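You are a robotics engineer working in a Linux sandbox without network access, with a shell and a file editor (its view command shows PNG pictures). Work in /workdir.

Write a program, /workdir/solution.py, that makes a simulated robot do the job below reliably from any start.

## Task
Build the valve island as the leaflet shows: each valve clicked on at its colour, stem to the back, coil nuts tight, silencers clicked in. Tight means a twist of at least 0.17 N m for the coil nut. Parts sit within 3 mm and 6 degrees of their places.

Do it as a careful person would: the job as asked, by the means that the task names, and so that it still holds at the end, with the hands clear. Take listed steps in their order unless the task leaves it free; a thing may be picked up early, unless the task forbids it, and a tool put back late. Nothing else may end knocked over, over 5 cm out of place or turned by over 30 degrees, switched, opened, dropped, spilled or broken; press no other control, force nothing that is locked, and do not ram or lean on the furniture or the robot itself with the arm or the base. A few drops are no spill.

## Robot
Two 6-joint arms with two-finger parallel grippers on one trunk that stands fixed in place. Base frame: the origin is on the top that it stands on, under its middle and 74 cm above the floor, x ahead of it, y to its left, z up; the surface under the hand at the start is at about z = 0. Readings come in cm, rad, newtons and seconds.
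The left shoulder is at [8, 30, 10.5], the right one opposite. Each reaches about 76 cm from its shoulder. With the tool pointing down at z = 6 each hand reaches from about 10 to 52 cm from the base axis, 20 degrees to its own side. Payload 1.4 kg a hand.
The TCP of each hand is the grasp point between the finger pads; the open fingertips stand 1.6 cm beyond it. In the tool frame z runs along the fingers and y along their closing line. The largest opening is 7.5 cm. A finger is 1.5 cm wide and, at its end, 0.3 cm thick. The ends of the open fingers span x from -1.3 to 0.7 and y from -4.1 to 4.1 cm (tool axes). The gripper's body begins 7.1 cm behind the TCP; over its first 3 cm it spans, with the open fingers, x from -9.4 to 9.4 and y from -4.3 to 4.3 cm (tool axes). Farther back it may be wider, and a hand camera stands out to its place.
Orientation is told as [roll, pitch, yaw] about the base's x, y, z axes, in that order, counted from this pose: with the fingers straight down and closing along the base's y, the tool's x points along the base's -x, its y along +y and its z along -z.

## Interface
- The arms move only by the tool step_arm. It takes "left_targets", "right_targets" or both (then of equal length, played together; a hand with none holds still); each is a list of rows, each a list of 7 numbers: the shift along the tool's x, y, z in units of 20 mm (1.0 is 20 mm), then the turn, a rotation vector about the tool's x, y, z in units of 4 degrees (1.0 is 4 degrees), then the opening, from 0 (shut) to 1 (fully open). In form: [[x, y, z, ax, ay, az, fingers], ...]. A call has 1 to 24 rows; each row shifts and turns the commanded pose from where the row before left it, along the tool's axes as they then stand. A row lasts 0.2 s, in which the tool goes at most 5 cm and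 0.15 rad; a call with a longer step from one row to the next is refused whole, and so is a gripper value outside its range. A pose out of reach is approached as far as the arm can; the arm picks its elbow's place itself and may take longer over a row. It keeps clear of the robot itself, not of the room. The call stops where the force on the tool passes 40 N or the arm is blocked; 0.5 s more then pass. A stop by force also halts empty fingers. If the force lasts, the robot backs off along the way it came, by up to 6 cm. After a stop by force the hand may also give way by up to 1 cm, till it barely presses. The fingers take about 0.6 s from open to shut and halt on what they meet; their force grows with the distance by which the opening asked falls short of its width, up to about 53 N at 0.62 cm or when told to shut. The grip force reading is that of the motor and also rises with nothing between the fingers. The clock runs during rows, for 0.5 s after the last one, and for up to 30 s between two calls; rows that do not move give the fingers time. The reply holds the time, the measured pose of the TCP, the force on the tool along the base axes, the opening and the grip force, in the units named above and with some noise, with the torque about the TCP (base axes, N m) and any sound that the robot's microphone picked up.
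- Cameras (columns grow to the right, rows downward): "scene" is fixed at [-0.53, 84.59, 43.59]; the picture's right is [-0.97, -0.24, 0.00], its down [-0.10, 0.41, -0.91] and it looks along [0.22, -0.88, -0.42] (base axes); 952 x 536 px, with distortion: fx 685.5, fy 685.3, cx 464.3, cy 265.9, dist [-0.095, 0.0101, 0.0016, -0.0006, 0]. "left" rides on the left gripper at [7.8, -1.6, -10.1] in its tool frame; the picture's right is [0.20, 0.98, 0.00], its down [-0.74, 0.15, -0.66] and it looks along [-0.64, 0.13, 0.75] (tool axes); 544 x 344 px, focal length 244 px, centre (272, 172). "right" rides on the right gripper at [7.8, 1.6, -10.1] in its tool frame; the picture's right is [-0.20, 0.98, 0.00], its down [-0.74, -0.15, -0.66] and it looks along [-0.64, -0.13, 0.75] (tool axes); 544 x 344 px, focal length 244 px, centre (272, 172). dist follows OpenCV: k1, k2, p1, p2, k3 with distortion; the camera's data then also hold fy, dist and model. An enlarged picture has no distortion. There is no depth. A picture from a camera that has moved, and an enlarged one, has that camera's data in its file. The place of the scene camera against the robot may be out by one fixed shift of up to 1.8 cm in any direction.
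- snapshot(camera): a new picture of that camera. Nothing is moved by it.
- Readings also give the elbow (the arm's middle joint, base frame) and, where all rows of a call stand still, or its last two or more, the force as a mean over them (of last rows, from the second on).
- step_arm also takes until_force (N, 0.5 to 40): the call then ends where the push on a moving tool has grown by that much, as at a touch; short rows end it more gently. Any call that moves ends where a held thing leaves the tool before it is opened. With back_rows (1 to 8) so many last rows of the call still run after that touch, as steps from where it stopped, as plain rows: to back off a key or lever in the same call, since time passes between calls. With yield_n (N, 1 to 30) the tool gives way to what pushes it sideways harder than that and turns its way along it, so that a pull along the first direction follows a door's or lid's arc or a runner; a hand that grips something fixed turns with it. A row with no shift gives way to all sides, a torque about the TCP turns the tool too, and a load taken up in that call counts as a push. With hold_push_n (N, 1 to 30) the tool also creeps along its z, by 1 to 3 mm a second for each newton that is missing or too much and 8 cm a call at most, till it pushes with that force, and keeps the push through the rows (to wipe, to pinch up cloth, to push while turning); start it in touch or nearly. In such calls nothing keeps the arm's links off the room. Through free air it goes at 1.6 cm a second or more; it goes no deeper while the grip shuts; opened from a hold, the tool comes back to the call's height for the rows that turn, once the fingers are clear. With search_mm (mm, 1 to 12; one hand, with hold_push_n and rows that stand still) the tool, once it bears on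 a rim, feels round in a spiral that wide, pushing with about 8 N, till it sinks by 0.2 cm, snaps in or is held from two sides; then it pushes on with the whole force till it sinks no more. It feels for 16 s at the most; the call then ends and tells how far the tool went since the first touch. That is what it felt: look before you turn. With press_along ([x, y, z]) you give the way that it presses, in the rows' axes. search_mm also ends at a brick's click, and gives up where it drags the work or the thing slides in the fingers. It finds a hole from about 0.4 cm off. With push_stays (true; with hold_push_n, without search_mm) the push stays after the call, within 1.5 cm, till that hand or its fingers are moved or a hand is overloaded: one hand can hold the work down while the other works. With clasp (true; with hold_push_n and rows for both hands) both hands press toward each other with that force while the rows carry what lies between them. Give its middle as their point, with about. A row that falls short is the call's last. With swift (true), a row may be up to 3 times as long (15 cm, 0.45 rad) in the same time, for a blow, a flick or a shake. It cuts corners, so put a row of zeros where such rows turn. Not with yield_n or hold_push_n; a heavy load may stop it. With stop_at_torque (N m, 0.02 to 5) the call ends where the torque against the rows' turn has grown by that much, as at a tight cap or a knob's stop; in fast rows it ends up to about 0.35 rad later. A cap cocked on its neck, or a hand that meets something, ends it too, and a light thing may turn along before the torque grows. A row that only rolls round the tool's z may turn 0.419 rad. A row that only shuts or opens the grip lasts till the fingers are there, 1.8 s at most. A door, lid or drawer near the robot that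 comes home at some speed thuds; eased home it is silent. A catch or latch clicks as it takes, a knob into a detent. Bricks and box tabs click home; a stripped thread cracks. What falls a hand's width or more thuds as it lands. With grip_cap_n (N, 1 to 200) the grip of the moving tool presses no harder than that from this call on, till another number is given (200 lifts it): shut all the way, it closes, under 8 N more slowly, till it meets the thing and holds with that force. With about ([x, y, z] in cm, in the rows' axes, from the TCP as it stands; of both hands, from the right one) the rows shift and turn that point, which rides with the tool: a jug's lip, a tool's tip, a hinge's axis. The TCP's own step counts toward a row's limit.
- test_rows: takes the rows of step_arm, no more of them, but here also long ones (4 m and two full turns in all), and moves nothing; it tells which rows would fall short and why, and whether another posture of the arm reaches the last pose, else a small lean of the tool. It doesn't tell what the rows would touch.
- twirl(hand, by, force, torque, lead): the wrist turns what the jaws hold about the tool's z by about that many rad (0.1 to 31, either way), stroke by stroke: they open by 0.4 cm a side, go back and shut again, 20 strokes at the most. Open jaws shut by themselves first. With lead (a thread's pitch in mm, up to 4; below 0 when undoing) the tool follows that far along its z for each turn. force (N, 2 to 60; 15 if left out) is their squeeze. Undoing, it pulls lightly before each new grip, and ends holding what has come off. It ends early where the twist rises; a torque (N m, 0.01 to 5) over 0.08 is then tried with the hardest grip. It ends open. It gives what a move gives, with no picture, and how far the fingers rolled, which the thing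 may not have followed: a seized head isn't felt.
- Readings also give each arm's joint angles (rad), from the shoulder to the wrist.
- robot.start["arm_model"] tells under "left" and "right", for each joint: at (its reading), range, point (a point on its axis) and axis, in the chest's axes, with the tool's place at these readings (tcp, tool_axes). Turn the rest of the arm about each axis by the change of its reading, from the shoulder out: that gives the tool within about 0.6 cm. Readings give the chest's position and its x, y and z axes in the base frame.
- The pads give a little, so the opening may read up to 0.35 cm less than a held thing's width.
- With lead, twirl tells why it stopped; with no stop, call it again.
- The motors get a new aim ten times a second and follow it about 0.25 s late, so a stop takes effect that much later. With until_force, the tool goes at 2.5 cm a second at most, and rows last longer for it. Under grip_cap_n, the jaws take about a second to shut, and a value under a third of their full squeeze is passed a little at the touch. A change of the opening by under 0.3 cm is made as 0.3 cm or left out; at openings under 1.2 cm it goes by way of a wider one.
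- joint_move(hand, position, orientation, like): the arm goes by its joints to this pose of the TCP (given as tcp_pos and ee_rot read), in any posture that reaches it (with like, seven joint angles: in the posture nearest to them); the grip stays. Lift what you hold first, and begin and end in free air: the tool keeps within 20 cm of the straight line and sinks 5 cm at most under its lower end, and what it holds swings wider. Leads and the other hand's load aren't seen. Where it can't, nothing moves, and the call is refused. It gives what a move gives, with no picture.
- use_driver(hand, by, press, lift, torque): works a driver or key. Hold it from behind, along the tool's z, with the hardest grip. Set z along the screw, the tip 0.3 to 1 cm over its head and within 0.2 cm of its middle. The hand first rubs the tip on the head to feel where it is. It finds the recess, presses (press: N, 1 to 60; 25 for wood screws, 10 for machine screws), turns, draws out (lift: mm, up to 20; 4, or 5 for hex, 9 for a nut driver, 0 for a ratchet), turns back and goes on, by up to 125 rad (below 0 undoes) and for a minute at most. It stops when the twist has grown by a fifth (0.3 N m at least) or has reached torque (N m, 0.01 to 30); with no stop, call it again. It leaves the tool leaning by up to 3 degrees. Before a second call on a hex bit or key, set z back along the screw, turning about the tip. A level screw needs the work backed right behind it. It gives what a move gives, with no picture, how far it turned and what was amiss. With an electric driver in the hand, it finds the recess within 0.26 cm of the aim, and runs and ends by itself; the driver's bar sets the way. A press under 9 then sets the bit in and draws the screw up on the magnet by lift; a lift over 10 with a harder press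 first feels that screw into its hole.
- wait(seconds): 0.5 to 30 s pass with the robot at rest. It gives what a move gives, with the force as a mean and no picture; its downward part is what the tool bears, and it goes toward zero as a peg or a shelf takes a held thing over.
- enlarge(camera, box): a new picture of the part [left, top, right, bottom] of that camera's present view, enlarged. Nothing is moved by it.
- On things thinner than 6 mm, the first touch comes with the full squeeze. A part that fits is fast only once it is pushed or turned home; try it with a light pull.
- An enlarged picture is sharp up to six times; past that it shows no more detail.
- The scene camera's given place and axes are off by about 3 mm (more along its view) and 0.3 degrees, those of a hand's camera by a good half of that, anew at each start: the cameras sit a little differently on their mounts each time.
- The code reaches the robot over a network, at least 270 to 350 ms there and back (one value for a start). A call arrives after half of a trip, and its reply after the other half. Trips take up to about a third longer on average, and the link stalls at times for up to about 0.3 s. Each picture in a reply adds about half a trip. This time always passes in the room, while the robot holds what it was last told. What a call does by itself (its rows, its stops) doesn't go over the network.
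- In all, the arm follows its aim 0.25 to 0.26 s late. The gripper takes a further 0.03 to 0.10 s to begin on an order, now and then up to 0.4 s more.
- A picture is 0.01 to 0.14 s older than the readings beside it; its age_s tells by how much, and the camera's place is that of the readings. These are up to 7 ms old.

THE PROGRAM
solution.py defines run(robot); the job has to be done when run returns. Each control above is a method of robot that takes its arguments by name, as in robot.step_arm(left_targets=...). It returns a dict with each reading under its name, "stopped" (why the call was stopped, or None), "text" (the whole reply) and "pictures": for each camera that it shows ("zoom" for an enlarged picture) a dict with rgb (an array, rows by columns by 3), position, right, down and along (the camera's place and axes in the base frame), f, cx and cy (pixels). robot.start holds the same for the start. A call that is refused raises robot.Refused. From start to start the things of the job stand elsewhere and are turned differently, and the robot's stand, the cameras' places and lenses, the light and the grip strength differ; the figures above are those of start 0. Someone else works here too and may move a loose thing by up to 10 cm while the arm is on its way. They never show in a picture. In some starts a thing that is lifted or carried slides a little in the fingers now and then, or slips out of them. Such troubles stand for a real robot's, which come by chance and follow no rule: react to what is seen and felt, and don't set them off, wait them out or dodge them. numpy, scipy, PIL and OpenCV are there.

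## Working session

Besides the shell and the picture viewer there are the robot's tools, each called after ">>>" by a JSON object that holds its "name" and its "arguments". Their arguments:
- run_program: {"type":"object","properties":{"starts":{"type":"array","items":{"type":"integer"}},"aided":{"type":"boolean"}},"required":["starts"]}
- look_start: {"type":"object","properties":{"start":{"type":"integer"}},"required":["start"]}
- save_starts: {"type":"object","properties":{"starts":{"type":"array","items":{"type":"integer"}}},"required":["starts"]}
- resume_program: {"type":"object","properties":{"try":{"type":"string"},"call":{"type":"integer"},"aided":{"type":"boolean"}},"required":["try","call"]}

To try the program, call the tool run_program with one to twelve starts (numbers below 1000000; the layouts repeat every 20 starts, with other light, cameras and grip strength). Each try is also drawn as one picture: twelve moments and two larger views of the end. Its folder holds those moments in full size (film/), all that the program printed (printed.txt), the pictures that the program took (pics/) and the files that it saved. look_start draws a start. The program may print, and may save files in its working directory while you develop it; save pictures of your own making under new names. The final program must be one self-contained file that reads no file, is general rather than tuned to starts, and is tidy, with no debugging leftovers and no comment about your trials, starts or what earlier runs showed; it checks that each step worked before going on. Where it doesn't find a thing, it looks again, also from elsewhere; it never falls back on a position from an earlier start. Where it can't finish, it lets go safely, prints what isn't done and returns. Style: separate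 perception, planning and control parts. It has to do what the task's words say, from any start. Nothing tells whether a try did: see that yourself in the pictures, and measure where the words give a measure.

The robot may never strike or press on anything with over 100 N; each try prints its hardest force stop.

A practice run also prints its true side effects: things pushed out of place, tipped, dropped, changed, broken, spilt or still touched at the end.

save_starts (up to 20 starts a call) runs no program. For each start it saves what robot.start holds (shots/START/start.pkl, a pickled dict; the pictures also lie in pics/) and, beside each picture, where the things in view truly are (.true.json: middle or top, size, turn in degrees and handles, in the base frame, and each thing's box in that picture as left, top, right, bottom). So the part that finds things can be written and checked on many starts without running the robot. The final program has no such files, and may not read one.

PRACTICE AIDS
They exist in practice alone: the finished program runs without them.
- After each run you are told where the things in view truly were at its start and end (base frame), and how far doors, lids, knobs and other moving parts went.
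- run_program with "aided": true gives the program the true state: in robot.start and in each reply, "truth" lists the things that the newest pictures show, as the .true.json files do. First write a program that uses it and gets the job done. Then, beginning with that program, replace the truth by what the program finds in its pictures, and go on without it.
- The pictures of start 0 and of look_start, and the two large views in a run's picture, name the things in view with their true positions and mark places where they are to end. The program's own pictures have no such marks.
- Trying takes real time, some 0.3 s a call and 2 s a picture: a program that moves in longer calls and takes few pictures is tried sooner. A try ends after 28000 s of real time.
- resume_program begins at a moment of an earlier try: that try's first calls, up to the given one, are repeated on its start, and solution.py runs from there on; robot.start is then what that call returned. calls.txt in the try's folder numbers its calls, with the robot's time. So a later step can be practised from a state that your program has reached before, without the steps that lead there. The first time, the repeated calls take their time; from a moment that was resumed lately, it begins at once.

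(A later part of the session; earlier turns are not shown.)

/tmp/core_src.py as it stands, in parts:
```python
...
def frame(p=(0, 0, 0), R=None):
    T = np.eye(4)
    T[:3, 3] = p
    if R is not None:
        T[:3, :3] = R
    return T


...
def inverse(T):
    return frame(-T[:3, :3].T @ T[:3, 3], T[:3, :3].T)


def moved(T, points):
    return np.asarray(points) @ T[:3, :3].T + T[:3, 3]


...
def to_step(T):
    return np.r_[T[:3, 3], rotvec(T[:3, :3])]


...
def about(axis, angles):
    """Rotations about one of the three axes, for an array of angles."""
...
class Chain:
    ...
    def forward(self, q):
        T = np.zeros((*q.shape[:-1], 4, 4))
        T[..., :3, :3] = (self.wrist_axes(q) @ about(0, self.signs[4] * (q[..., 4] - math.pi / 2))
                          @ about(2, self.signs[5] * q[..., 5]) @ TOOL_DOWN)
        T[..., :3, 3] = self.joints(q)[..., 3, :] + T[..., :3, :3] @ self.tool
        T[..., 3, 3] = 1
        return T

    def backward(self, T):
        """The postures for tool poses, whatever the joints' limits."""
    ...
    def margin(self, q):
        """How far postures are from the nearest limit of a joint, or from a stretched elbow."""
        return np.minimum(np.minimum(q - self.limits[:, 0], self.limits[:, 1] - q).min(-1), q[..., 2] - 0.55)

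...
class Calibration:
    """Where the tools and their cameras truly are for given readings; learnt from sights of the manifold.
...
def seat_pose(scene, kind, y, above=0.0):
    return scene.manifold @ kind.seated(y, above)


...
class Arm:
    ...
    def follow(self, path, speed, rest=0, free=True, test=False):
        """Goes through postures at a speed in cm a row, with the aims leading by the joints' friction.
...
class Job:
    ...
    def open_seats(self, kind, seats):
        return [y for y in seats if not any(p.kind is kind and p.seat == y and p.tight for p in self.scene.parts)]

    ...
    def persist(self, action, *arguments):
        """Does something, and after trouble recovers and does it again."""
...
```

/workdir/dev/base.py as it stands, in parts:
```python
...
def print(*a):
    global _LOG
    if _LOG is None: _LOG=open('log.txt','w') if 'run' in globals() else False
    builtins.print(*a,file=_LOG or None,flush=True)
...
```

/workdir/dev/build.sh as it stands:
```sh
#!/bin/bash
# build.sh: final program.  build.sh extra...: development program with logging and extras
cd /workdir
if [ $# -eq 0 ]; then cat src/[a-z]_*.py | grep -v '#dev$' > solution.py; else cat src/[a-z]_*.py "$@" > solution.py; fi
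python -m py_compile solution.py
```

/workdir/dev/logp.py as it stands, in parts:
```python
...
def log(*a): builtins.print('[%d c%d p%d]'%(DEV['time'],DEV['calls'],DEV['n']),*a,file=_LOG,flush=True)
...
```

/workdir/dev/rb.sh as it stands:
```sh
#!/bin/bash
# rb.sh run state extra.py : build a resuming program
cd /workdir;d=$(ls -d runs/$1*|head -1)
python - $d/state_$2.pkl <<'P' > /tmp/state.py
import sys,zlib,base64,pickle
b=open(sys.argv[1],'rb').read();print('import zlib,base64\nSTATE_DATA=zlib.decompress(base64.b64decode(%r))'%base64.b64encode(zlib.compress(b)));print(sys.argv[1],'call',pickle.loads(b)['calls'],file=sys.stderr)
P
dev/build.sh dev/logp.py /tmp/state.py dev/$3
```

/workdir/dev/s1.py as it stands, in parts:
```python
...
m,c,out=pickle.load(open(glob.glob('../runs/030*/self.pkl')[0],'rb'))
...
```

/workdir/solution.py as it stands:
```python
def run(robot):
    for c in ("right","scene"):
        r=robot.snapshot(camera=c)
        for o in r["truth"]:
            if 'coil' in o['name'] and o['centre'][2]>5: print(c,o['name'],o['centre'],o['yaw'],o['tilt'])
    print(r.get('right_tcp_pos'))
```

>>> {"name": "resume_program", "arguments": {"try": "031_start11", "call": 516, "aided": true}}

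```text
start 11: the program ran to its end; ended at 1148 s after 2 calls; force stops 0; side effects: island nut1 is still touched; picture: runs/032_start11/film.png
truly, at the start (base frame, cm): black gasket middle [38.2, 8.8, 1.6], turned -90.0 degrees; solenoid coil middle [5.7, -14.1, 1.4], turned 161.0 degrees; black gasket middle [38.2, 2.8, 1.6], turned -90.0 degrees; solenoid coil middle [36.7, -24.1, 1.4], turned 107.0 degrees; black gasket middle [38.2, -3.2, 1.6], turned -90.0 degrees; red valve middle [30.3, -6.4, 1.6], turned 97.0 degrees; coil nut middle [22.9, 15.1, 0.7], turned 178.0 degrees; yellow valve middle [29.7, 10.4, 1.6], turned 100.0 degrees; coil nut middle [12.2, 9.9, 0.7], turned 90.0 degrees; blue valve middle [28.9, 1.6, 3.4], turned -73.0 degrees; coil nut middle [27.4, 22.1, 0.7], turned 48.0 degrees; silencer middle [41.8, -8.0, 0.9], turned -79.0 degrees; silencer middle [33.0, -18.7, 0.9], turned 6.0 degrees; valve ball middle [33.7, 36.0, 2.1], turned -90.0 degrees; valve ball middle [33.7, 40.4, 2.1], turned -90.0 degrees; red gasket middle [33.7, 45.4, 1.6], turned -90.0 degrees
truly, at the end (base frame, cm): black gasket middle [19.2, -2.2, 2.8], turned -89.0 degrees; solenoid coil middle [20.2, 3.6, 7.4], turned -90.0 degrees; black gasket middle [19.2, 3.6, 2.8], turned -91.0 degrees; solenoid coil middle [20.2, -2.2, 7.4], turned -90.0 degrees; black gasket middle [19.2, -8.0, 2.8], turned -90.0 degrees; solenoid coil middle [20.2, -8.0, 7.4], turned -96.0 degrees; red valve middle [19.2, 3.6, 6.4], turned -90.0 degrees; coil nut middle [22.9, 15.1, 0.7], turned 178.0 degrees; yellow valve middle [19.2, -2.2, 6.4], turned -90.0 degrees; coil nut middle [20.2, -8.0, 9.5], turned 6.0 degrees; blue valve middle [19.2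, -8.0, 6.4], turned -90.0 degrees; coil nut middle [27.4, 22.1, 0.7], turned 48.0 degrees; silencer middle [33.0, -18.7, 0.9], turned 6.0 degrees; valve head body middle [19.9, 45.0, 3.3], turned -90.0 degrees; red gasket middle [33.7, 51.2, 1.6], turned -90.0 degrees; red gasket middle [33.7, 45.4, 1.6], turned -90.0 degrees
right solenoid coil [20.2, 3.6, 7.4] -90.0 0
right solenoid coil [20.2, -2.2, 7.4] -90.0 0
right solenoid coil [20.2, -8.0, 7.4] -96.0 0
right coil nut [20.2, -8.0, 9.5] 6.0 0
scene solenoid coil [20.2, 3.6, 7.4] -90.0 0
scene solenoid coil [20.2, -2.2, 7.4] -90.0 0
scene solenoid coil [20.2, -8.0, 7.4] -96.0 0
scene coil nut [20.2, -8.0, 9.5] 6.0 0
None
```

```bash
cd /workdir; cat > dev/e10.py <<'E'
def prepare(job):
    sc=job.scene
    for p in sc.parts:
        if p.mounted: p.pose=seat_pose(sc,p.kind,p.seat)
    f=job.fitter
    def probe(tag):
        r=f.robot._r.snapshot(camera='scene');a=f.arm
        y=[p.seat for p in sc.parts if p.kind is NUT and p.mounted][-1]
        s=seat_pose(sc,NUT,y);T=inverse(s)@a.pose
        log('PROBE',tag,'tip',moved(T,FINGER_TIP*Z),'lean %.1f'%math.degrees(math.acos(-T[2,2])),'roll %.2f'%a.q[5],a.reply[a.hand+'_ft_force'],[(o['yaw'],o['centre'][2]) for o in r['truth'] if 'coil' in o['name'] and np.linalg.norm(np.array(o['centre'][:2])-s[:2,3])<1])
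    t0=f._turn
    def turn(y,yaws,lift,**k): probe('before');t0(y,yaws,lift,**k);probe('after %.1f'%lift)
    f._turn=turn
    def build():
        job.persist(job.install,NUT,job.open_seats(NUT,STATIONS));return []
    job.build=build
E
dev/rb.sh 031_start11 p9 e10.py
```

```text
runs/031_start11/state_p9.pkl call 400
```

>>> {"name": "resume_program", "arguments": {"try": "031_start11", "call": 400, "aided": true}}

```text
start 11: the program ran to its end; ended at 1217 s after 212 calls; force stops 0; side effects: none; picture: runs/033_start11/film.png
truly, at the start (base frame, cm): black gasket middle [38.2, 8.8, 1.6], turned -90.0 degrees; solenoid coil middle [5.7, -14.1, 1.4], turned 161.0 degrees; black gasket middle [38.2, 2.8, 1.6], turned -90.0 degrees; solenoid coil middle [36.7, -24.1, 1.4], turned 107.0 degrees; black gasket middle [38.2, -3.2, 1.6], turned -90.0 degrees; red valve middle [30.3, -6.4, 1.6], turned 97.0 degrees; coil nut middle [22.9, 15.1, 0.7], turned 178.0 degrees; yellow valve middle [29.7, 10.4, 1.6], turned 100.0 degrees; coil nut middle [12.2, 9.9, 0.7], turned 90.0 degrees; blue valve middle [28.9, 1.6, 3.4], turned -73.0 degrees; coil nut middle [27.4, 22.1, 0.7], turned 48.0 degrees; silencer middle [41.8, -8.0, 0.9], turned -79.0 degrees; silencer middle [33.0, -18.7, 0.9], turned 6.0 degrees; valve ball middle [33.7, 36.0, 2.1], turned -90.0 degrees; valve ball middle [33.7, 40.4, 2.1], turned -90.0 degrees; red gasket middle [33.7, 45.4, 1.6], turned -90.0 degrees
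truly, at the end (base frame, cm): black gasket middle [19.2, -2.2, 2.8], turned -89.0 degrees; solenoid coil middle [20.2, 3.6, 7.4], turned -90.0 degrees; black gasket middle [19.2, 3.6, 2.8], turned -91.0 degrees; solenoid coil middle [20.2, -2.2, 7.4], turned -90.0 degrees; black gasket middle [19.2, -8.0, 2.8], turned -90.0 degrees; solenoid coil middle [20.2, -8.1, 7.4], turned -94.0 degrees; red valve middle [19.2, 3.6, 6.4], turned -90.0 degrees; coil nut middle [22.9, 15.1, 0.7], turned 178.0 degrees; yellow valve middle [19.2, -2.2, 6.4], turned -90.0 degrees; coil nut middle [20.2, -8.0, 9.4], turned -34.0 degrees; blue valve middle [19.2, -8.0, 6.4], turned -91.0 degrees; coil nut middle [27.4, 22.1, 0.7], turned 48.0 degrees; silencer middle [33.0, -18.7, 0.9], turned 6.0 degrees; filter bowl middle [15.7, -52.0, 8.2], turned -90.0 degrees; bowl guard middle [15.7, -52.0, 7.7], turned -90.0 degrees; clogged element middle [15.7, -52.0, 6.9], turned -90.0 degrees
Not done: not mounted: 2 x coil nut; not mounted: 2 x silencer
```

```bash
cd /workdir; grep -E "PROBE|take|started" runs/033*/log.txt | cut -c1-170
```

```text
[814 c403 p85] take coil nut right shift [0.03 0.47 0.01] tilt 0 open 4.4 q 0.76 TRUTH [12.2, 9.9, 0.7] yaw 90.0 tilt 0 err [-0.05  0.57 -0.05] -> -5.8
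[857 c428 p89]   started 33 [ 0.02 -0.12  0.56] TRUTH [20.2, -8.1, 10.0] yaw -102.0 tilt 1 err [0.16 0.02 0.01]
[878 c437 p91] PROBE before tip [-0.1  -0.11  3.19] lean 0.5 roll -1.91 [1.3, 1.8, 1.8] [(-91.0, 7.4), (-102.0, 10.0)]
[881 c438 p91] PROBE after 0.0 tip [-0.07 -0.    0.13] lean 0.7 roll -1.92 [-1.4, -0.4, 0.6] [(-91.0, 7.4), (-102.0, 10.0)]
[891 c445 p93] PROBE before tip [ 0.01 -0.16  2.96] lean 0.1 roll -1.91 [2.6, 2.4, 1.4] [(-93.0, 7.4), (-102.0, 10.0)]
[894 c446 p93] PROBE after 0.0 tip [-0.02 -0.04  0.42] lean 0.3 roll -1.90 [-0.1, -0.3, 1.2] [(-93.0, 7.4), (-102.0, 10.0)]
[897 c447 p93] PROBE before tip [ 0.02 -0.05  0.29] lean 0.4 roll -1.92 [0.0, -1.1, 2.8] [(-93.0, 7.4), (-102.0, 10.0)]
[905 c449 p93] PROBE after -0.1 tip [ 0.04 -0.17  0.23] lean 0.4 roll 0.19 [1.7, 3.8, 1.5] [(-93.0, 7.4), (126.0, 10.0)]
[905 c449 p93] PROBE before tip [ 0.04 -0.17  0.23] lean 0.4 roll 0.19 [1.7, 3.8, 1.5] [(-93.0, 7.4), (126.0, 10.0)]
[910 c450 p93] PROBE after -0.1 tip [-0.12 -0.22  0.14] lean 0.5 roll 1.90 [2.4, 1.4, 0.1] [(-93.0, 7.4), (19.0, 10.0)]
[912 c451 p93] PROBE before tip [-0.09 -0.21  0.37] lean 0.1 roll 1.92 [1.8, 2.9, 0.3] [(-93.0, 7.4), (19.0, 10.0)]
[925 c454 p93] PROBE after 0.1 tip [-0.03 -0.1   0.51] lean 0.1 roll -1.91 [0.0, 3.4, 1.4] [(-93.0, 7.4), (19.0, 10.0)]
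[929 c455 p93] PROBE before tip [-0.08 -0.19  0.49] lean 0.1 roll -1.91 [-0.1, 1.6, 1.5] [(-93.0, 7.4), (19.0, 10.0)]
[936 c457 p93] PROBE after -0.1 tip [ 0.1  -0.15  0.35] lean 0.2 roll 0.19 [2.6, 3.0, 1.9] [(-93.0, 7.4), (-112.0, 9.9)]
[936 c457 p93] PROBE before tip [ 0.1  -0.15  0.35] lean 0.2 roll 0.19 [2.6, 3.0, 1.9] [(-93.0, 7.4), (-112.0, 9.9)]
[942 c458 p93] PROBE after -0.1 tip [-0.   -0.34  0.22] lean 0.7 roll 1.91 [2.7, 2.6, -0.2] [(-93.0, 7.4), (141.0, 9.9)]
[943 c459 p93] PROBE before tip [ 0.   -0.32  0.23] lean 0.8 roll 1.92 [2.0, 1.3, -0.2] [(-93.0, 7.4), (141.0, 9.9)]
[957 c462 p93] PROBE after 0.1 tip [0.05 0.01 0.52] lean 0.1 roll -1.92 [0.4, 3.8, 1.2] [(-93.0, 7.4), (141.0, 9.9)]
[960 c463 p93] PROBE before tip [ 0.01 -0.16  0.47] lean 0.1 roll -1.92 [0.9, 3.2, 2.1] [(-93.0, 7.4), (141.0, 9.9)]
[967 c465 p93] PROBE after -0.1 tip [ 0.09 -0.14  0.38] lean 0.2 roll 0.18 [1.9, 1.3, 3.0] [(-93.0, 7.4), (22.0, 9.9)]
[967 c465 p93] PROBE before tip [ 0.09 -0.14  0.38] lean 0.2 roll 0.18 [1.9, 1.3, 3.0] [(-93.0, 7.4), (22.0, 9.9)]
[973 c466 p93] PROBE after -0.1 tip [-0.03 -0.31  0.23] lean 0.6 roll 1.92 [1.6, 1.9, 0.4] [(-93.0, 7.4), (-84.0, 9.8)]
[975 c467 p93] PROBE before tip [-0.01 -0.3   0.22] lean 0.6 roll 1.92 [2.9, 0.4, 0.7] [(-93.0, 7.4), (-84.0, 9.8)]
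[988 c470 p93] PROBE after 0.1 tip [-0.   -0.03  0.47] lean 0.1 roll -1.91 [0.4, 3.1, 1.4] [(-93.0, 7.4), (-84.0, 9.8)]
[992 c471 p93] PROBE before tip [-0.   -0.13  0.49] lean 0.3 roll -1.92 [0.6, 3.3, 0.0] [(-93.0, 7.4), (-84.0, 9.8)]
[1000 c473 p93] PROBE after -0.1 tip [ 0.11 -0.14  0.36] lean 0.4 roll 0.19 [1.0, 2.3, 1.4] [(-93.0, 7.4), (156.0, 9.8)]
[1000 c473 p93] PROBE before tip [ 0.11 -0.14  0.36] lean 0.4 roll 0.19 [1.0, 2.3, 1.4] [(-93.0, 7.4), (156.0, 9.8)]
[1005 c474 p93] PROBE after -0.1 tip [-0.02 -0.27  0.27] lean 0.5 roll 1.91 [2.5, 0.3, 1.2] [(-93.0, 7.4), (50.0, 9.8)]
[1007 c475 p93] PROBE before tip [-0.01 -0.26  0.26] lean 0.6 roll 1.92 [2.1, 1.1, 1.2] [(-93.0, 7.4), (50.0, 9.8)]
[1020 c478 p93] PROBE after 0.1 tip [0.13 0.01 0.57] lean 0.0 roll -1.91 [0.0, 3.7, 0.9] [(-93.0, 7.4), (50.0, 9.8)]
[1023 c479 p93] PROBE before tip [ 0.09 -0.09  0.55] lean 0.2 roll -1.92 [-0.1, 2.1, 2.2] [(-93.0, 7.4), (50.0, 9.8)]
[1031 c481 p93] PROBE after -0.1 tip [-0.03 -0.16  0.44] lean 0.1 roll 0.18 [2.6, 3.2, 3.4] [(-93.0, 7.4), (-79.0, 9.7)]
[1031 c481 p93] PROBE before tip [-0.03 -0.16  0.44] lean 0.1 roll 0.18 [2.6, 3.2, 3.4] [(-93.0, 7.4), (-79.0, 9.7)]
[1036 c482 p93] PROBE after -0.1 tip [-0.12 -0.13  0.3 ] lean 0.3 roll 1.90 [2.1, 1.7, 1.9] [(-93.0, 7.4), (176.0, 9.7)]
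[1038 c483 p93] PROBE before tip [-0.1  -0.12  0.3 ] lean 0.4 roll 1.92 [2.8, 1.6, 0.2] [(-93.0, 7.4), (176.0, 9.7)]
[1051 c486 p93] PROBE after 0.1 tip [0.09 0.02 0.59] lean 0.3 roll -1.91 [0.8, 4.1, 1.2] [(-93.0, 7.4), (176.0, 9.7)]
[1054 c487 p93] PROBE before tip [ 0.09 -0.11  0.64] lean 0.4 roll -1.91 [0.5, 3.3, 1.3] [(-93.0, 7.4), (176.0, 9.7)]
[1062 c489 p93] PROBE after -0.1 tip [-0.01 -0.17  0.53] lean 0.1 roll 0.18 [1.1, 2.6, 0.2] [(-93.0, 7.4), (45.0, 9.7)]
[1062 c489 p93] PROBE before tip [-0.01 -0.17  0.53] lean 0.1 roll 0.18 [1.1, 2.6, 0.2] [(-93.0, 7.4), (45.0, 9.7)]
[1067 c490 p93] PROBE after -0.1 tip [-0.11 -0.19  0.4 ] lean 0.1 roll 1.90 [2.3, 2.2, 1.6] [(-93.0, 7.4), (-61.0, 9.6)]
[1069 c491 p93] PROBE before tip [-0.1  -0.16  0.39] lean 0.1 roll 1.92 [2.8, 2.5, 1.4] [(-93.0, 7.4), (-61.0, 9.6)]
[1082 c494 p93] PROBE after 0.1 tip [-0.09  0.03  0.61] lean 0.1 roll -1.91 [1.6, 3.0, 1.2] [(-93.0, 7.4), (-61.0, 9.6)]
[1085 c495 p93] PROBE before tip [-0.14 -0.08  0.53] lean 0.2 roll -1.92 [0.6, 2.2, 0.6] [(-93.0, 7.4), (-61.0, 9.6)]
[1093 c497 p93] PROBE after -0.1 tip [ 0.12 -0.09  0.41] lean 0.1 roll 0.19 [3.1, 2.5, 2.2] [(-93.0, 7.4), (160.0, 9.6)]
[1093 c497 p93] PROBE before tip [ 0.12 -0.09  0.41] lean 0.1 roll 0.19 [3.1, 2.5, 2.2] [(-93.0, 7.4), (160.0, 9.6)]
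[1098 c498 p93] PROBE after -0.1 tip [-0.05 -0.32  0.28] lean 0.2 roll 1.90 [1.6, 1.5, 0.8] [(-93.0, 7.4), (53.0, 9.6)]
[1100 c499 p93] PROBE before tip [-0.04 -0.3   0.28] lean 0.2 roll 1.91 [2.2, 1.4, 0.2] [(-93.0, 7.4), (53.0, 9.6)]
[1112 c501 p93] PROBE after 0.1 tip [ 0.09 -0.04  0.61] lean 0.2 roll -1.91 [0.1, 2.4, 0.8] [(-93.0, 7.4), (53.0, 9.6)]
[1115 c502 p93] PROBE before tip [ 0.02 -0.22  0.58] lean 0.1 roll -1.92 [0.5, 2.6, 1.6] [(-93.0, 7.4), (53.0, 9.6)]
[1123 c504 p93] PROBE after -0.1 tip [ 0.1  -0.12  0.47] lean 0.3 roll 0.18 [2.2, 3.2, 3.0] [(-93.0, 7.4), (-68.0, 9.5)]
[1123 c504 p93] PROBE before tip [ 0.1  -0.12  0.47] lean 0.3 roll 0.18 [2.2, 3.2, 3.0] [(-93.0, 7.4), (-68.0, 9.5)]
[1128 c505 p93] PROBE after -0.1 tip [-0.03 -0.28  0.33] lean 0.4 roll 1.90 [2.1, 2.0, 2.1] [(-93.0, 7.4), (-174.0, 9.5)]
[1130 c506 p93] PROBE before tip [-0.04 -0.28  0.29] lean 0.4 roll 1.92 [2.1, 1.7, 0.8] [(-93.0, 7.4), (-174.0, 9.5)]
[1143 c509 p93] PROBE after 0.1 tip [-0.04 -0.08  0.31] lean 0.2 roll -1.90 [1.6, 2.7, 0.8] [(-93.0, 7.4), (-174.0, 9.5)]
[1146 c510 p93] PROBE before tip [-0.08 -0.12  0.38] lean 0.1 roll -1.91 [0.8, 2.5, 1.6] [(-93.0, 7.4), (-174.0, 9.5)]
[1149 c511 p93] PROBE after -0.1 tip [-0.02 -0.02  0.35] lean 0.3 roll -1.32 [-1.8, -3.9, -0.5] [(-93.0, 7.4), (153.0, 9.5)]
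[1149 c511 p93] PROBE before tip [-0.02 -0.02  0.35] lean 0.3 roll -1.32 [-1.8, -3.9, -0.5] [(-93.0, 7.4), (152.0, 9.5)]
[1153 c512 p93] PROBE after -0.1 tip [ 0.02 -0.1   0.34] lean 0.2 roll -0.77 [-2.1, -3.0, 0.2] [(-93.0, 7.4), (119.0, 9.5)]
[1153 c512 p93] PROBE before tip [ 0.02 -0.1   0.34] lean 0.2 roll -0.77 [-2.1, -3.0, 0.2] [(-93.0, 7.4), (119.0, 9.5)]
[1156 c513 p93] PROBE after -0.1 tip [ 0.   -0.12  0.31] lean 0.2 roll -0.24 [-0.9, -2.9, 0.8] [(-93.0, 7.4), (86.0, 9.5)]
[1156 c513 p93] PROBE before tip [ 0.   -0.12  0.31] lean 0.2 roll -0.24 [-0.9, -2.9, 0.8] [(-93.0, 7.4), (86.0, 9.5)]
[1159 c514 p93] PROBE after -0.1 tip [ 0.15 -0.05  0.3 ] lean 0.2 roll 0.27 [2.7, 3.1, 1.0] [(-93.0, 7.4), (61.0, 9.5)]
[1159 c514 p93] PROBE before tip [ 0.15 -0.05  0.3 ] lean 0.2 roll 0.27 [2.7, 3.1, 1.0] [(-93.0, 7.4), (61.0, 9.5)]
[1163 c515 p93] PROBE after -0.1 tip [ 0.15 -0.12  0.26] lean 0.3 roll 0.79 [2.6, 1.8, 2.0] [(-93.0, 7.4), (27.0, 9.5)]
[1163 c515 p93] PROBE before tip [ 0.15 -0.12  0.26] lean 0.3 roll 0.79 [2.6, 1.8, 2.0] [(-93.0, 7.4), (27.0, 9.5)]
[1166 c516 p93] PROBE after -0.1 tip [ 0.16 -0.23  0.18] lean 0.4 roll 1.34 [2.4, 2.3, 1.5] [(-93.0, 7.4), (-6.0, 9.5)]
[1166 c516 p93] PROBE before tip [ 0.16 -0.23  0.18] lean 0.4 roll 1.34 [2.4, 2.3, 1.5] [(-93.0, 7.4), (-6.0, 9.5)]
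[1170 c517 p93] PROBE after -0.1 tip [ 0.02 -0.37  0.21] lean 0.7 roll 1.86 [4.0, 1.9, 0.7] [(-94.0, 7.4), (-32.0, 9.5)]
[1174 c520 p93] PROBE before tip [ 0.1  -0.39  0.18] lean 0.8 roll 1.87 [0.0, 0.8, -0.3] [(-94.0, 7.4), (-32.0, 9.5)]
[1187 c523 p93] PROBE after 0.1 tip [-0.    0.04  0.62] lean 0.1 roll -1.91 [1.3, 3.5, 0.6] [(-94.0, 7.4), (-32.0, 9.5)]
[1189 c524 p93] PROBE before tip [-0.02 -0.14  0.61] lean 0.1 roll -1.92 [-0.4, 3.2, 1.1] [(-94.0, 7.4), (-32.0, 9.5)]
[1191 c525 p93] PROBE after -0.1 tip [-0.08 -0.08  0.6 ] lean 0.2 roll -1.86 [-2.1, -3.0, -0.1] [(-94.0, 7.4), (-32.0, 9.5)]
[1191 c525 p93] PROBE before tip [-0.08 -0.08  0.6 ] lean 0.2 roll -1.86 [-2.1, -3.0, -0.1] [(-94.0, 7.4), (-32.0, 9.5)]
[1193 c526 p93] PROBE after -0.1 tip [-0.07 -0.08  0.6 ] lean 0.3 roll -1.82 [-1.2, -3.9, -0.3] [(-94.0, 7.4), (-32.0, 9.5)]
[1193 c526 p93] PROBE before tip [-0.07 -0.08  0.6 ] lean 0.3 roll -1.82 [-1.2, -3.9, -0.3] [(-94.0, 7.4), (-32.0, 9.5)]
[1195 c527 p93] PROBE after -0.1 tip [-0.09 -0.06  0.6 ] lean 0.3 roll -1.79 [-1.4, -4.8, 0.2] [(-94.0, 7.4), (-32.0, 9.5)]
[1195 c527 p93] PROBE before tip [-0.09 -0.06  0.6 ] lean 0.3 roll -1.79 [-1.4, -4.8, 0.2] [(-94.0, 7.4), (-32.0, 9.5)]
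[1197 c528 p93] PROBE after -0.1 tip [-0.05 -0.05  0.59] lean 0.3 roll -1.75 [-1.5, -4.5, -0.1] [(-94.0, 7.4), (-33.0, 9.4)]
```

```bash
cd /workdir; grep -E "TROUBLE" runs/033*/log.txt | cut -c1-170; python - <<'E'
import re,numpy as np
s=None
for l in open('layouts.txt'):
    if l.startswith('---'): s=l.split()[-1];continue
    m=re.match(r'\s+(.*?) \[(.*?)\]',l);n=m[1];c=np.array(eval(m[2]))
    if n in('coil nut','solenoid coil','silencer','black gasket') or n.endswith(' valve'):
        d=min(np.hypot(c[0]-6,abs(c[1])-30),99);t=np.hypot(*c[:2])
        if d<17 or t<18: print(s,n,c,'base %.1f trunk %.1f'%(d,t))
E
cat dev/e9.py dev/s3.py; python - <<'E'
import pickle,numpy as np
s=pickle.load(open('/workdir/shots/0/start.pkl','rb'))
np.set_printoptions(precision=2,suppress=True)
for k,v in s['arm_model']['left'].items(): print(k,np.array(v))
E
```

```text
[884 c439 p91] TROUBLE the nut was not gripped well
0 coil nut [13.6 20.4  0.7] base 12.2 trunk 24.5
0 coil nut [17.9 30.4  0.7] base 11.9 trunk 35.3
1 coil nut [12.7 37.1  0.7] base 9.8 trunk 39.2
2 coil nut [19.6 20.4  0.7] base 16.6 trunk 28.3
3 solenoid coil [ 10.4 -14.3   1.4] base 16.3 trunk 17.7
5 coil nut [ 2.9 16.5  0.7] base 13.9 trunk 16.8
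5 solenoid coil [11.1 -9.7  1.4] base 20.9 trunk 14.7
6 coil nut [13.3 12.   0.7] base 19.4 trunk 17.9
6 solenoid coil [ 20.2 -25.5   1.4] base 14.9 trunk 32.5
8 coil nut [22.  26.   0.7] base 16.5 trunk 34.1
8 solenoid coil [11.5 -7.1  1.4] base 23.6 trunk 13.5
9 coil nut [15.4 16.1  0.7] base 16.8 trunk 22.3
9 solenoid coil [ 10.6 -13.2   1.4] base 17.4 trunk 16.9
10 solenoid coil [11.4 -9.3  1.4] base 21.4 trunk 14.7
11 coil nut [12.2  9.9  0.7] base 21.0 trunk 15.7
11 solenoid coil [  5.7 -14.1   1.4] base 15.9 trunk 15.2
12 coil nut [13.4 23.1  0.7] base 10.1 trunk 26.7
14 coil nut [11.8 20.6  0.7] base 11.0 trunk 23.7
14 coil nut [20.7 34.6  0.7] base 15.4 trunk 40.3
14 solenoid coil [12.9  2.   1.4] base 28.8 trunk 13.1
18 coil nut [14.6 26.8  0.7] base 9.2 trunk 30.5
def run(robot):
    cal=Calibration(robot.start);arms={h:Arm(robot,h,cal) for h in HANDS};rng=np.random.default_rng(1);out=[]
    for a in arms.values(): a.opening=4;a.follow(np.array([RISEN,PARKED]),3.5)
    for h,a in arms.items():
        s=1 if h=='left' else -1
        a.follow(np.array([READY,READY+(1.0,0,0,0,0,0)]),3.5,rest=2);n=0
        while n<450:
            p=rng.uniform((0,-45,1),(26,45,22))*(1,s,1)
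            T=frame(p,about(2,rng.uniform(-3.14,3.14))@about(1,rng.uniform(-.9,.9))@about(0,rng.uniform(-.4,.4))@TOOL_DOWN)
            q=a.chain.backward(T)
            if a.chain.margin(q)<.06: continue
            n+=1;rows=[];aim=a.aim
            for k in a.chain.forward(np.linspace(a.q,q,7)[1:]):
                st=to_step(inverse(aim)@k);aim=k;rows.append([*(st[:3]/2).tolist(),*(st[3:]/(4*DEG)).tolist(),4/7.5])
            try: t=robot.test_rows(**{h+'_targets':rows})['text']
            except robot.Refused as e: t='REFUSED '+str(e)
            out.append((h,a.q,q,{k:v.q for k,v in arms.items()},t))
        a.follow(np.array([READY,PARKED]),3.5)
    pickle.dump((robot.start['arm_model'],robot.start['chest position'],out),open('self.pkl','wb'))
from s1 import *
class Cal:
    chains=ch
    def tool(s,h,q): return ch[h].forward(q)
class Sc:
    calibration=Cal();manifold_shape=None
    def bodies(s,w): return []
old=np.array([-0.8, -0.4, 1.75, 1.35, 1.57, 0.8])
G=np.zeros(len(D))
for h in HANDS:
    I=[i for i,d in enumerate(D) if d[0]==h];room=Room(Sc(),h,dict.fromkeys(HANDS,old))
    G[I]=room.around(np.array([D[i][1] for i in I]),4.0)[0]
print('missed',np.sort(G[(L>0)&(G>0)]).round(1));print('false',np.sort(G[(L==0)&(G<0)]).round(1))
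at [0.01 0.44 0.   1.32 1.4  1.56 0.01]
range [[-2.58  3.02]
 [-1.54  2.06]
 [ 0.    0.  ]
 [ 0.03  3.05]
 [-1.54  1.54]
 [ 0.03  3.11]
 [-2.06  2.06]]
point [[ 6.   30.   -4.09]
 [ 8.   29.98  0.  ]
 [ 8.   29.98  0.  ]
 [19.27 29.89 23.88]
 [44.45 29.68 25.23]
 [48.3  29.65 17.77]
 [44.3  29.64 14.3 ]]
axis [[ 0.    0.   -1.  ]
 [ 0.01  1.    0.  ]
 [ 0.    0.    0.  ]
 [ 0.01  1.    0.  ]
 [ 0.01  1.    0.  ]
 [ 1.   -0.01 -0.01]
 [ 0.01  0.01  1.  ]]
slides [False False False False False False False]
tcp [39.72 29.48  1.26]
tool_axes [[-1.   -0.01  0.01]
 [-0.01  1.   -0.01]
 [-0.01 -0.01 -1.  ]]
```

```bash
cd /workdir; cat dev/s1.py dev/s2.py; python - <<'E'
import pickle,re,collections
m,c,out=pickle.load(open('/workdir/runs/030_start0/self.pkl','rb'))
print(collections.Counter(re.sub(r'[\d.]+','#',o[4].split('\n')[0])[:200] for o in out).most_common(14))
E
```

```text
from lib import *
import re
m,c,out=pickle.load(open(glob.glob('../runs/030*/self.pkl')[0],'rb'))
ch={h:Chain(m[h],np.array(c)) for h in HANDS}
D=[]
for h,q0,q,qs,t in out:
    Q=np.linspace(q0,q,7)[1:];f=re.search(r'\(row (\d): (.*?); short by ([\d.]+) cm and ([\d.]+)',t)
    k=int(f[1])-1 if f else 6
    for i in range(max(0,k-2),k): D.append((h,Q[i],0,0))
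    if f: D.append((h,Q[k],1 if 'body' in f[2] else 2 if 'other' in f[2] else 3,float(f[3])))
L=np.array([d[2] for d in D]);print(np.bincount(L));short=np.array([d[3] for d in D])
def mir(h,p): return p*(1,1 if h=='left' else -1,1)
TP=np.array([(0,0,0),(0,0,1.6),(0,0,-7),(-4.4,0,-7),(-4.4,0,-13),(7.8,0,-10.1),(-9,0,-8),(0,4,0),(0,-4,0)],float)
names=[str(tuple(p)) for p in TP.tolist()]+['shoulder','elbow','fore','wrist']
P=np.array([mir(h,np.vstack([moved(ch[h].forward(q),TP),ch[h].joints(q)])) for h,q,_,_ in D])
if __name__=='__main__':
  print(ch['left'].tool,ch['left'].base)
  r=np.linalg.norm(P[...,:2],axis=2)
  for i,n in enumerate(names): print(n,'ok min',np.sort(r[L==0,i])[:4],'fail pct',np.percentile(r[L==1,i],[50,90,100]))
  ims=[]
  for i in (0,3,12):
   for a,b in((1,0),(1,2)):
    im=np.full((260,620,3),255,np.uint8)
    f=lambda u,v:(int(310-u*5.5),int(215-v*5.5))
    for u in range(-50,51,10): cv2.line(im,f(u,-10),f(u,40),(220,)*3)
    for v in range(0,41,10): cv2.line(im,f(-60,v),f(60,v),(220,)*3)
    for l,cc in enumerate([(0,170,0),(0,0,255),(255,0,0)]):
        for p in P[L==l,i]: cv2.circle(im,f(p[a],p[b]),2 if l else 1,cc,-1)
    ims.append(label(im,names[i]+' y,'+'xyz'[b]))
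  sheet(ims,2)
from s1 import *
from scipy.optimize import differential_evolution,minimize
def seg(p,a,b):
    a=np.asarray(a,float);b=np.asarray(b,float);d=b-a
    t=np.clip(((p-a)*d).sum(-1)/((d*d).sum(-1)+1e-9),0,1);return np.linalg.norm(p-a-t[...,None]*d,axis=-1)
H=[];R=None
for h,q,_,_ in D:
    B=hand_balls(h,4.0);B=np.vstack([B[B[:,3]>1],B[B[:,3]<=1][::3]]);J=ch[h].joints(q)
    motor=J[3]+ch[h].wrist_axes(q)[:,0]*5
    H.append(mir(h,np.vstack([moved(ch[h].forward(q),B[:,:3]),np.linspace(J[1],J[2],6),J[3],motor])))
H=np.array(H);n=len(B);Jn=P[:,-4:]
oj=ch['right'].joints(PARKED);oT=ch['right'].forward(PARKED)
grp=np.r_[np.where(B[:,3]>3,1,np.where(B[:,3]>1.5,2,np.where(B[:,3]>1,3,0))),[4]*5,5,6,7]
r0=np.r_[B[:,3],[3]*5,4,4,4]
dup=seg(H[:,:n],Jn[:,None,0],Jn[:,None,1]);dou=seg(H,oj[0],oj[1]);dof=seg(H,oj[1],oj[2])
nm='g1 g2 g3 g4 g5 g6 g7 baseR baseH upR tx tR tH poleR px ouR ofR'.split()
x0=np.array([0,0,0,0,0,0,0,6,10,4,0,5,6,3,0,6,6.])
def parts(x):
    r=r0+np.r_[0,x[:7]][grp]
    own=(seg(H,(6,30,0),(6,30,x[8]))-r)[:,grp!=4].min(1)-x[7];up=(dup-r[:n]).min(1)-x[9]
    tr=(seg(H,(x[10],0,0),(x[10],0,x[12]))-r).min(1)-x[11];pole=(seg(H,(x[10],0,0),(x[14],0,60))-r).min(1)-x[13]
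    ob=(seg(H,(6,-30,0),(6,-30,x[8]))-r).min(1)-x[7]
    return np.array([own,up,tr,pole,ob,(dou-r).min(1)-x[15],(dof-r).min(1)-x[16]])
def loss(x):
    d=parts(x).min(0);return (np.logaddexp(0,np.where(L>0,d,-d)/.4)*np.where(L>0,2,1)).sum()+.05*((x-x0)**2).sum()
r=minimize(loss,x0,method='Powell',options=dict(maxfev=2500,xtol=.02));x=r.x;print(r.fun,dict(zip(nm,x.round(1).tolist())))
p=parts(x);d=p.min(0);print('missed',np.sort(d[(L>0)&(d>0)]).round(1),'false',np.sort(d[(L==0)&(d<0)]).round(1));print(np.bincount(p.argmin(0)[L>0]))
for i in np.flatnonzero((L>0)&(d>.6)): print(L[i],short[i],D[i][1],P[i,0],p[:,i])
[('every row is in reach', 614), ("right hand would fall short: row #, # (row #: the arm would meet the robot's body; short by # cm and # rad; no clear posture reaches the last pose from here)", 40), ("left hand would fall short: row #, # (row #: the arm would meet the robot's body; short by # cm and # rad; no clear posture reaches the last pose from here)", 35), ("right hand would fall short: row # (row #: the arm would meet the robot's body; short by # cm and # rad; no clear posture reaches the last pose from here)", 22), ("left hand would fall short: row # (row #: the arm would meet the robot's body; short by # cm and # rad; no clear posture reaches the last pose from here)", 19), ("right hand would fall short: row #, #, # (row #: the arm would meet the robot's body; short by # cm and # rad; no clear posture reaches the last pose from here)", 15), ("left hand would fall short: row #, #, # (row #: the arm would meet the robot's body; short by # cm and # rad; no clear posture reaches the last pose from here)", 13), ("left hand would fall short: row # (row #: the arm would meet the robot's body; short by # cm and # rad; no clear posture reaches the last pose from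 here; it does with the tool turned by [-#, #, -#] ra", 13), ("right hand would fall short: row # (row #: the arm would meet the robot's body; short by # cm and # rad; no clear posture reaches the last pose from here; it does with the tool turned by [#, #, #] rad", 10), ("right hand would fall short: row # (row #: the arm would meet the robot's body; short by # cm and # rad; no clear posture reaches the last pose from here; it does with the tool turned by [-#, #, -#] r", 10), ("right hand would fall short: row # (row #: the arm would meet the robot's body; short by # cm and # rad; no clear posture reaches the last pose from here; it does with the tool turned by [-#, #, #] ra", 9), ("left hand would fall short: row # (row #: the arm would meet the robot's body; short by # cm and # rad; no clear posture reaches the last pose from here; it does with the tool turned by [#, #, -#] rad", 6), ("right hand would fall short: row # (row #: the arm would meet the robot's body; short by # cm and # rad; no clear posture reaches the last pose from here; it does with the tool turned by [#, #, -#] ra", 6), ("left hand would fall short: row #, # (row #: the arm would meet the robot's body; short by # cm and # rad; no clear posture reaches the last pose from here; it does with the tool turned by [-#, #, -#]", 5)]
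```

View /workdir/runs/031_start1/film.png

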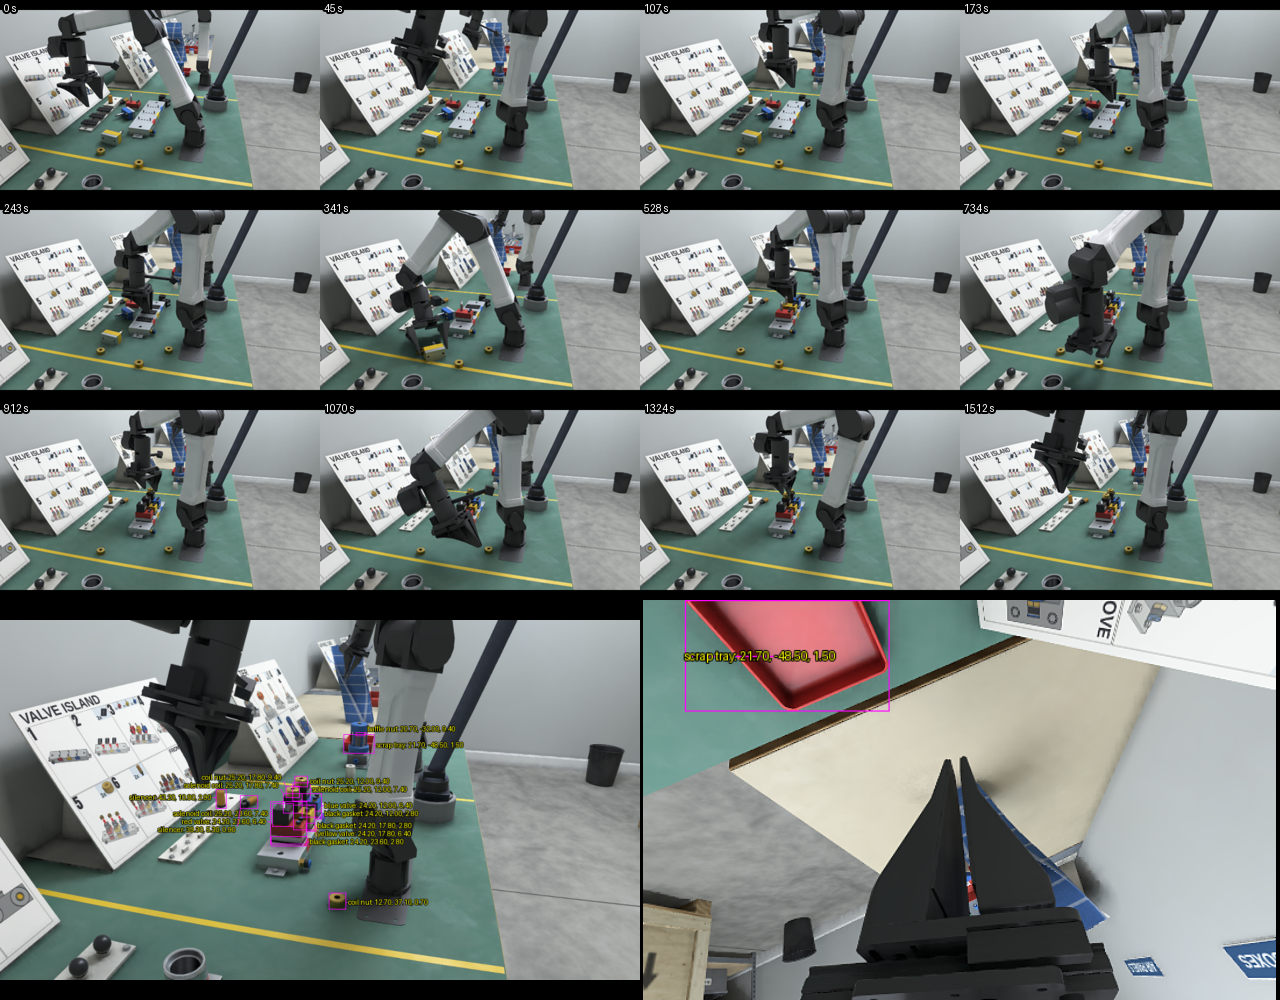

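```bash
cd /workdir; cat > dev/e11.py <<'E'
def run(robot):
    cal=Calibration(robot.start);arms={h:Arm(robot,h,cal) for h in HANDS};rng=np.random.default_rng(1);out=[]
    for a in arms.values(): a.opening=4;a.follow(np.array([RISEN,PARKED]),3.5)
    h='left';a=arms[h];a.follow(np.array([READY]),3.5,rest=2);n=0
    while n<900:
        az=rng.uniform(-1.9,1.9);u=about(2,az)@X
        R=about(2,rng.uniform(-3.14,3.14))@about(1,rng.uniform(-1.05,1.05))@TOOL_DOWN
        if n%3==0: R=about(2,az+rng.normal(0,.4))@about(1,rng.uniform(-.2,1.05))@TOOL_DOWN
        z=rng.uniform(.2,.7) if n%4 else rng.uniform(1,8)
        op=rng.choice([3.2,4.4]) if n%5 else rng.choice([.4,7.])
        Ts=np.array([frame(a.chain.base+u*r+z*Z-R[:,2]*1.3,R) for r in (18,16,14,12,11,10,9,8,7,6)])
        q=a.chain.backward(Ts);m=a.chain.margin(q);k=int(np.cumprod(m>.03).sum())
        if k<5: continue
        n+=1;rows=[];aim=a.aim;Q=np.vstack([np.linspace(a.q,q[0],5)[1:-1],q[:k]])
        for T in a.chain.forward(Q):
            st=to_step(inverse(aim)@T);aim=T;rows.append([*(st[:3]/2).tolist(),*(st[3:]/(4*DEG)).tolist(),op/7.5])
        try: t=robot.test_rows(**{h+'_targets':rows})['text']
        except robot.Refused as e: t='REFUSED '+str(e)
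        out.append((h,Q,op,t))
    pickle.dump((robot.start['arm_model'],robot.start['chest position'],out),open('self2.pkl','wb'))
E
dev/build.sh dev/logp.py dev/e11.py
```

```text
(no output)
```

>>> {"name": "run_program", "arguments": {"starts": [1], "aided": true}}

```text
start 1: the program ran to its end; ended at 320 s after 903 calls; force stops 0; side effects: none; picture: runs/034_start1/film.png
truly, at the start (base frame, cm): black gasket middle [43.3, 28.5, 1.6], turned -88.0 degrees; black gasket middle [43.2, 22.8, 1.6], turned -90.0 degrees; solenoid coil middle [20.7, 3.6, 1.4], turned -113.0 degrees; black gasket middle [43.2, 16.8, 1.6], turned -90.0 degrees; solenoid coil middle [23.4, -1.2, 1.4], turned -88.0 degrees; red valve middle [33.2, 10.2, 3.4], turned -89.0 degrees; coil nut middle [12.7, 37.1, 0.7], turned -101.0 degrees; yellow valve middle [31.0, 34.4, 1.6], turned -100.0 degrees; coil nut middle [19.2, 45.3, 0.7], turned 67.0 degrees; blue valve middle [33.7, 19.5, 1.6], turned 50.0 degrees; coil nut middle [31.8, 42.7, 0.7], turned 66.0 degrees; silencer middle [43.2, 10.8, 2.9], turned -90.0 degrees; silencer middle [39.3, 5.3, 0.9], turned -106.0 degrees; filter bowl middle [20.7, -32.0, 8.2], turned -90.0 degrees; bowl guard middle [20.7, -32.0, 7.7], turned -90.0 degrees; air filter leaflet middle [47.6, -34.0, 13.3], turned -90.0 degrees
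truly, at the end (base frame, cm): black gasket middle [43.3, 28.5, 1.6], turned -88.0 degrees; black gasket middle [43.2, 22.8, 1.6], turned -90.0 degrees; solenoid coil middle [20.7, 3.6, 1.4], turned -113.0 degrees; black gasket middle [43.2, 16.8, 1.6], turned -90.0 degrees; solenoid coil middle [23.4, -1.2, 1.4], turned -88.0 degrees; red valve middle [33.2, 10.2, 3.4], turned -89.0 degrees; coil nut middle [12.7, 37.1, 0.7], turned -101.0 degrees; yellow valve middle [31.0, 34.4, 1.6], turned -100.0 degrees; coil nut middle [19.2, 45.3, 0.7], turned 67.0 degrees; blue valve middle [33.7, 19.5, 1.6], turned 50.0 degrees; coil nut middle [31.8, 42.7, 0.7], turned 66.0 degrees; silencer middle [43.2, 10.8, 2.9], turned -90.0 degrees; silencer middle [39.3, 5.3, 0.9], turned -106.0 degrees; baffle nut middle [20.7, -32.0, 9.4], turned -90.0 degrees; filter bowl middle [20.7, -32.0, 8.2], turned -90.0 degrees; bowl guard middle [20.7, -32.0, 7.7], turned -90.0 degrees
```

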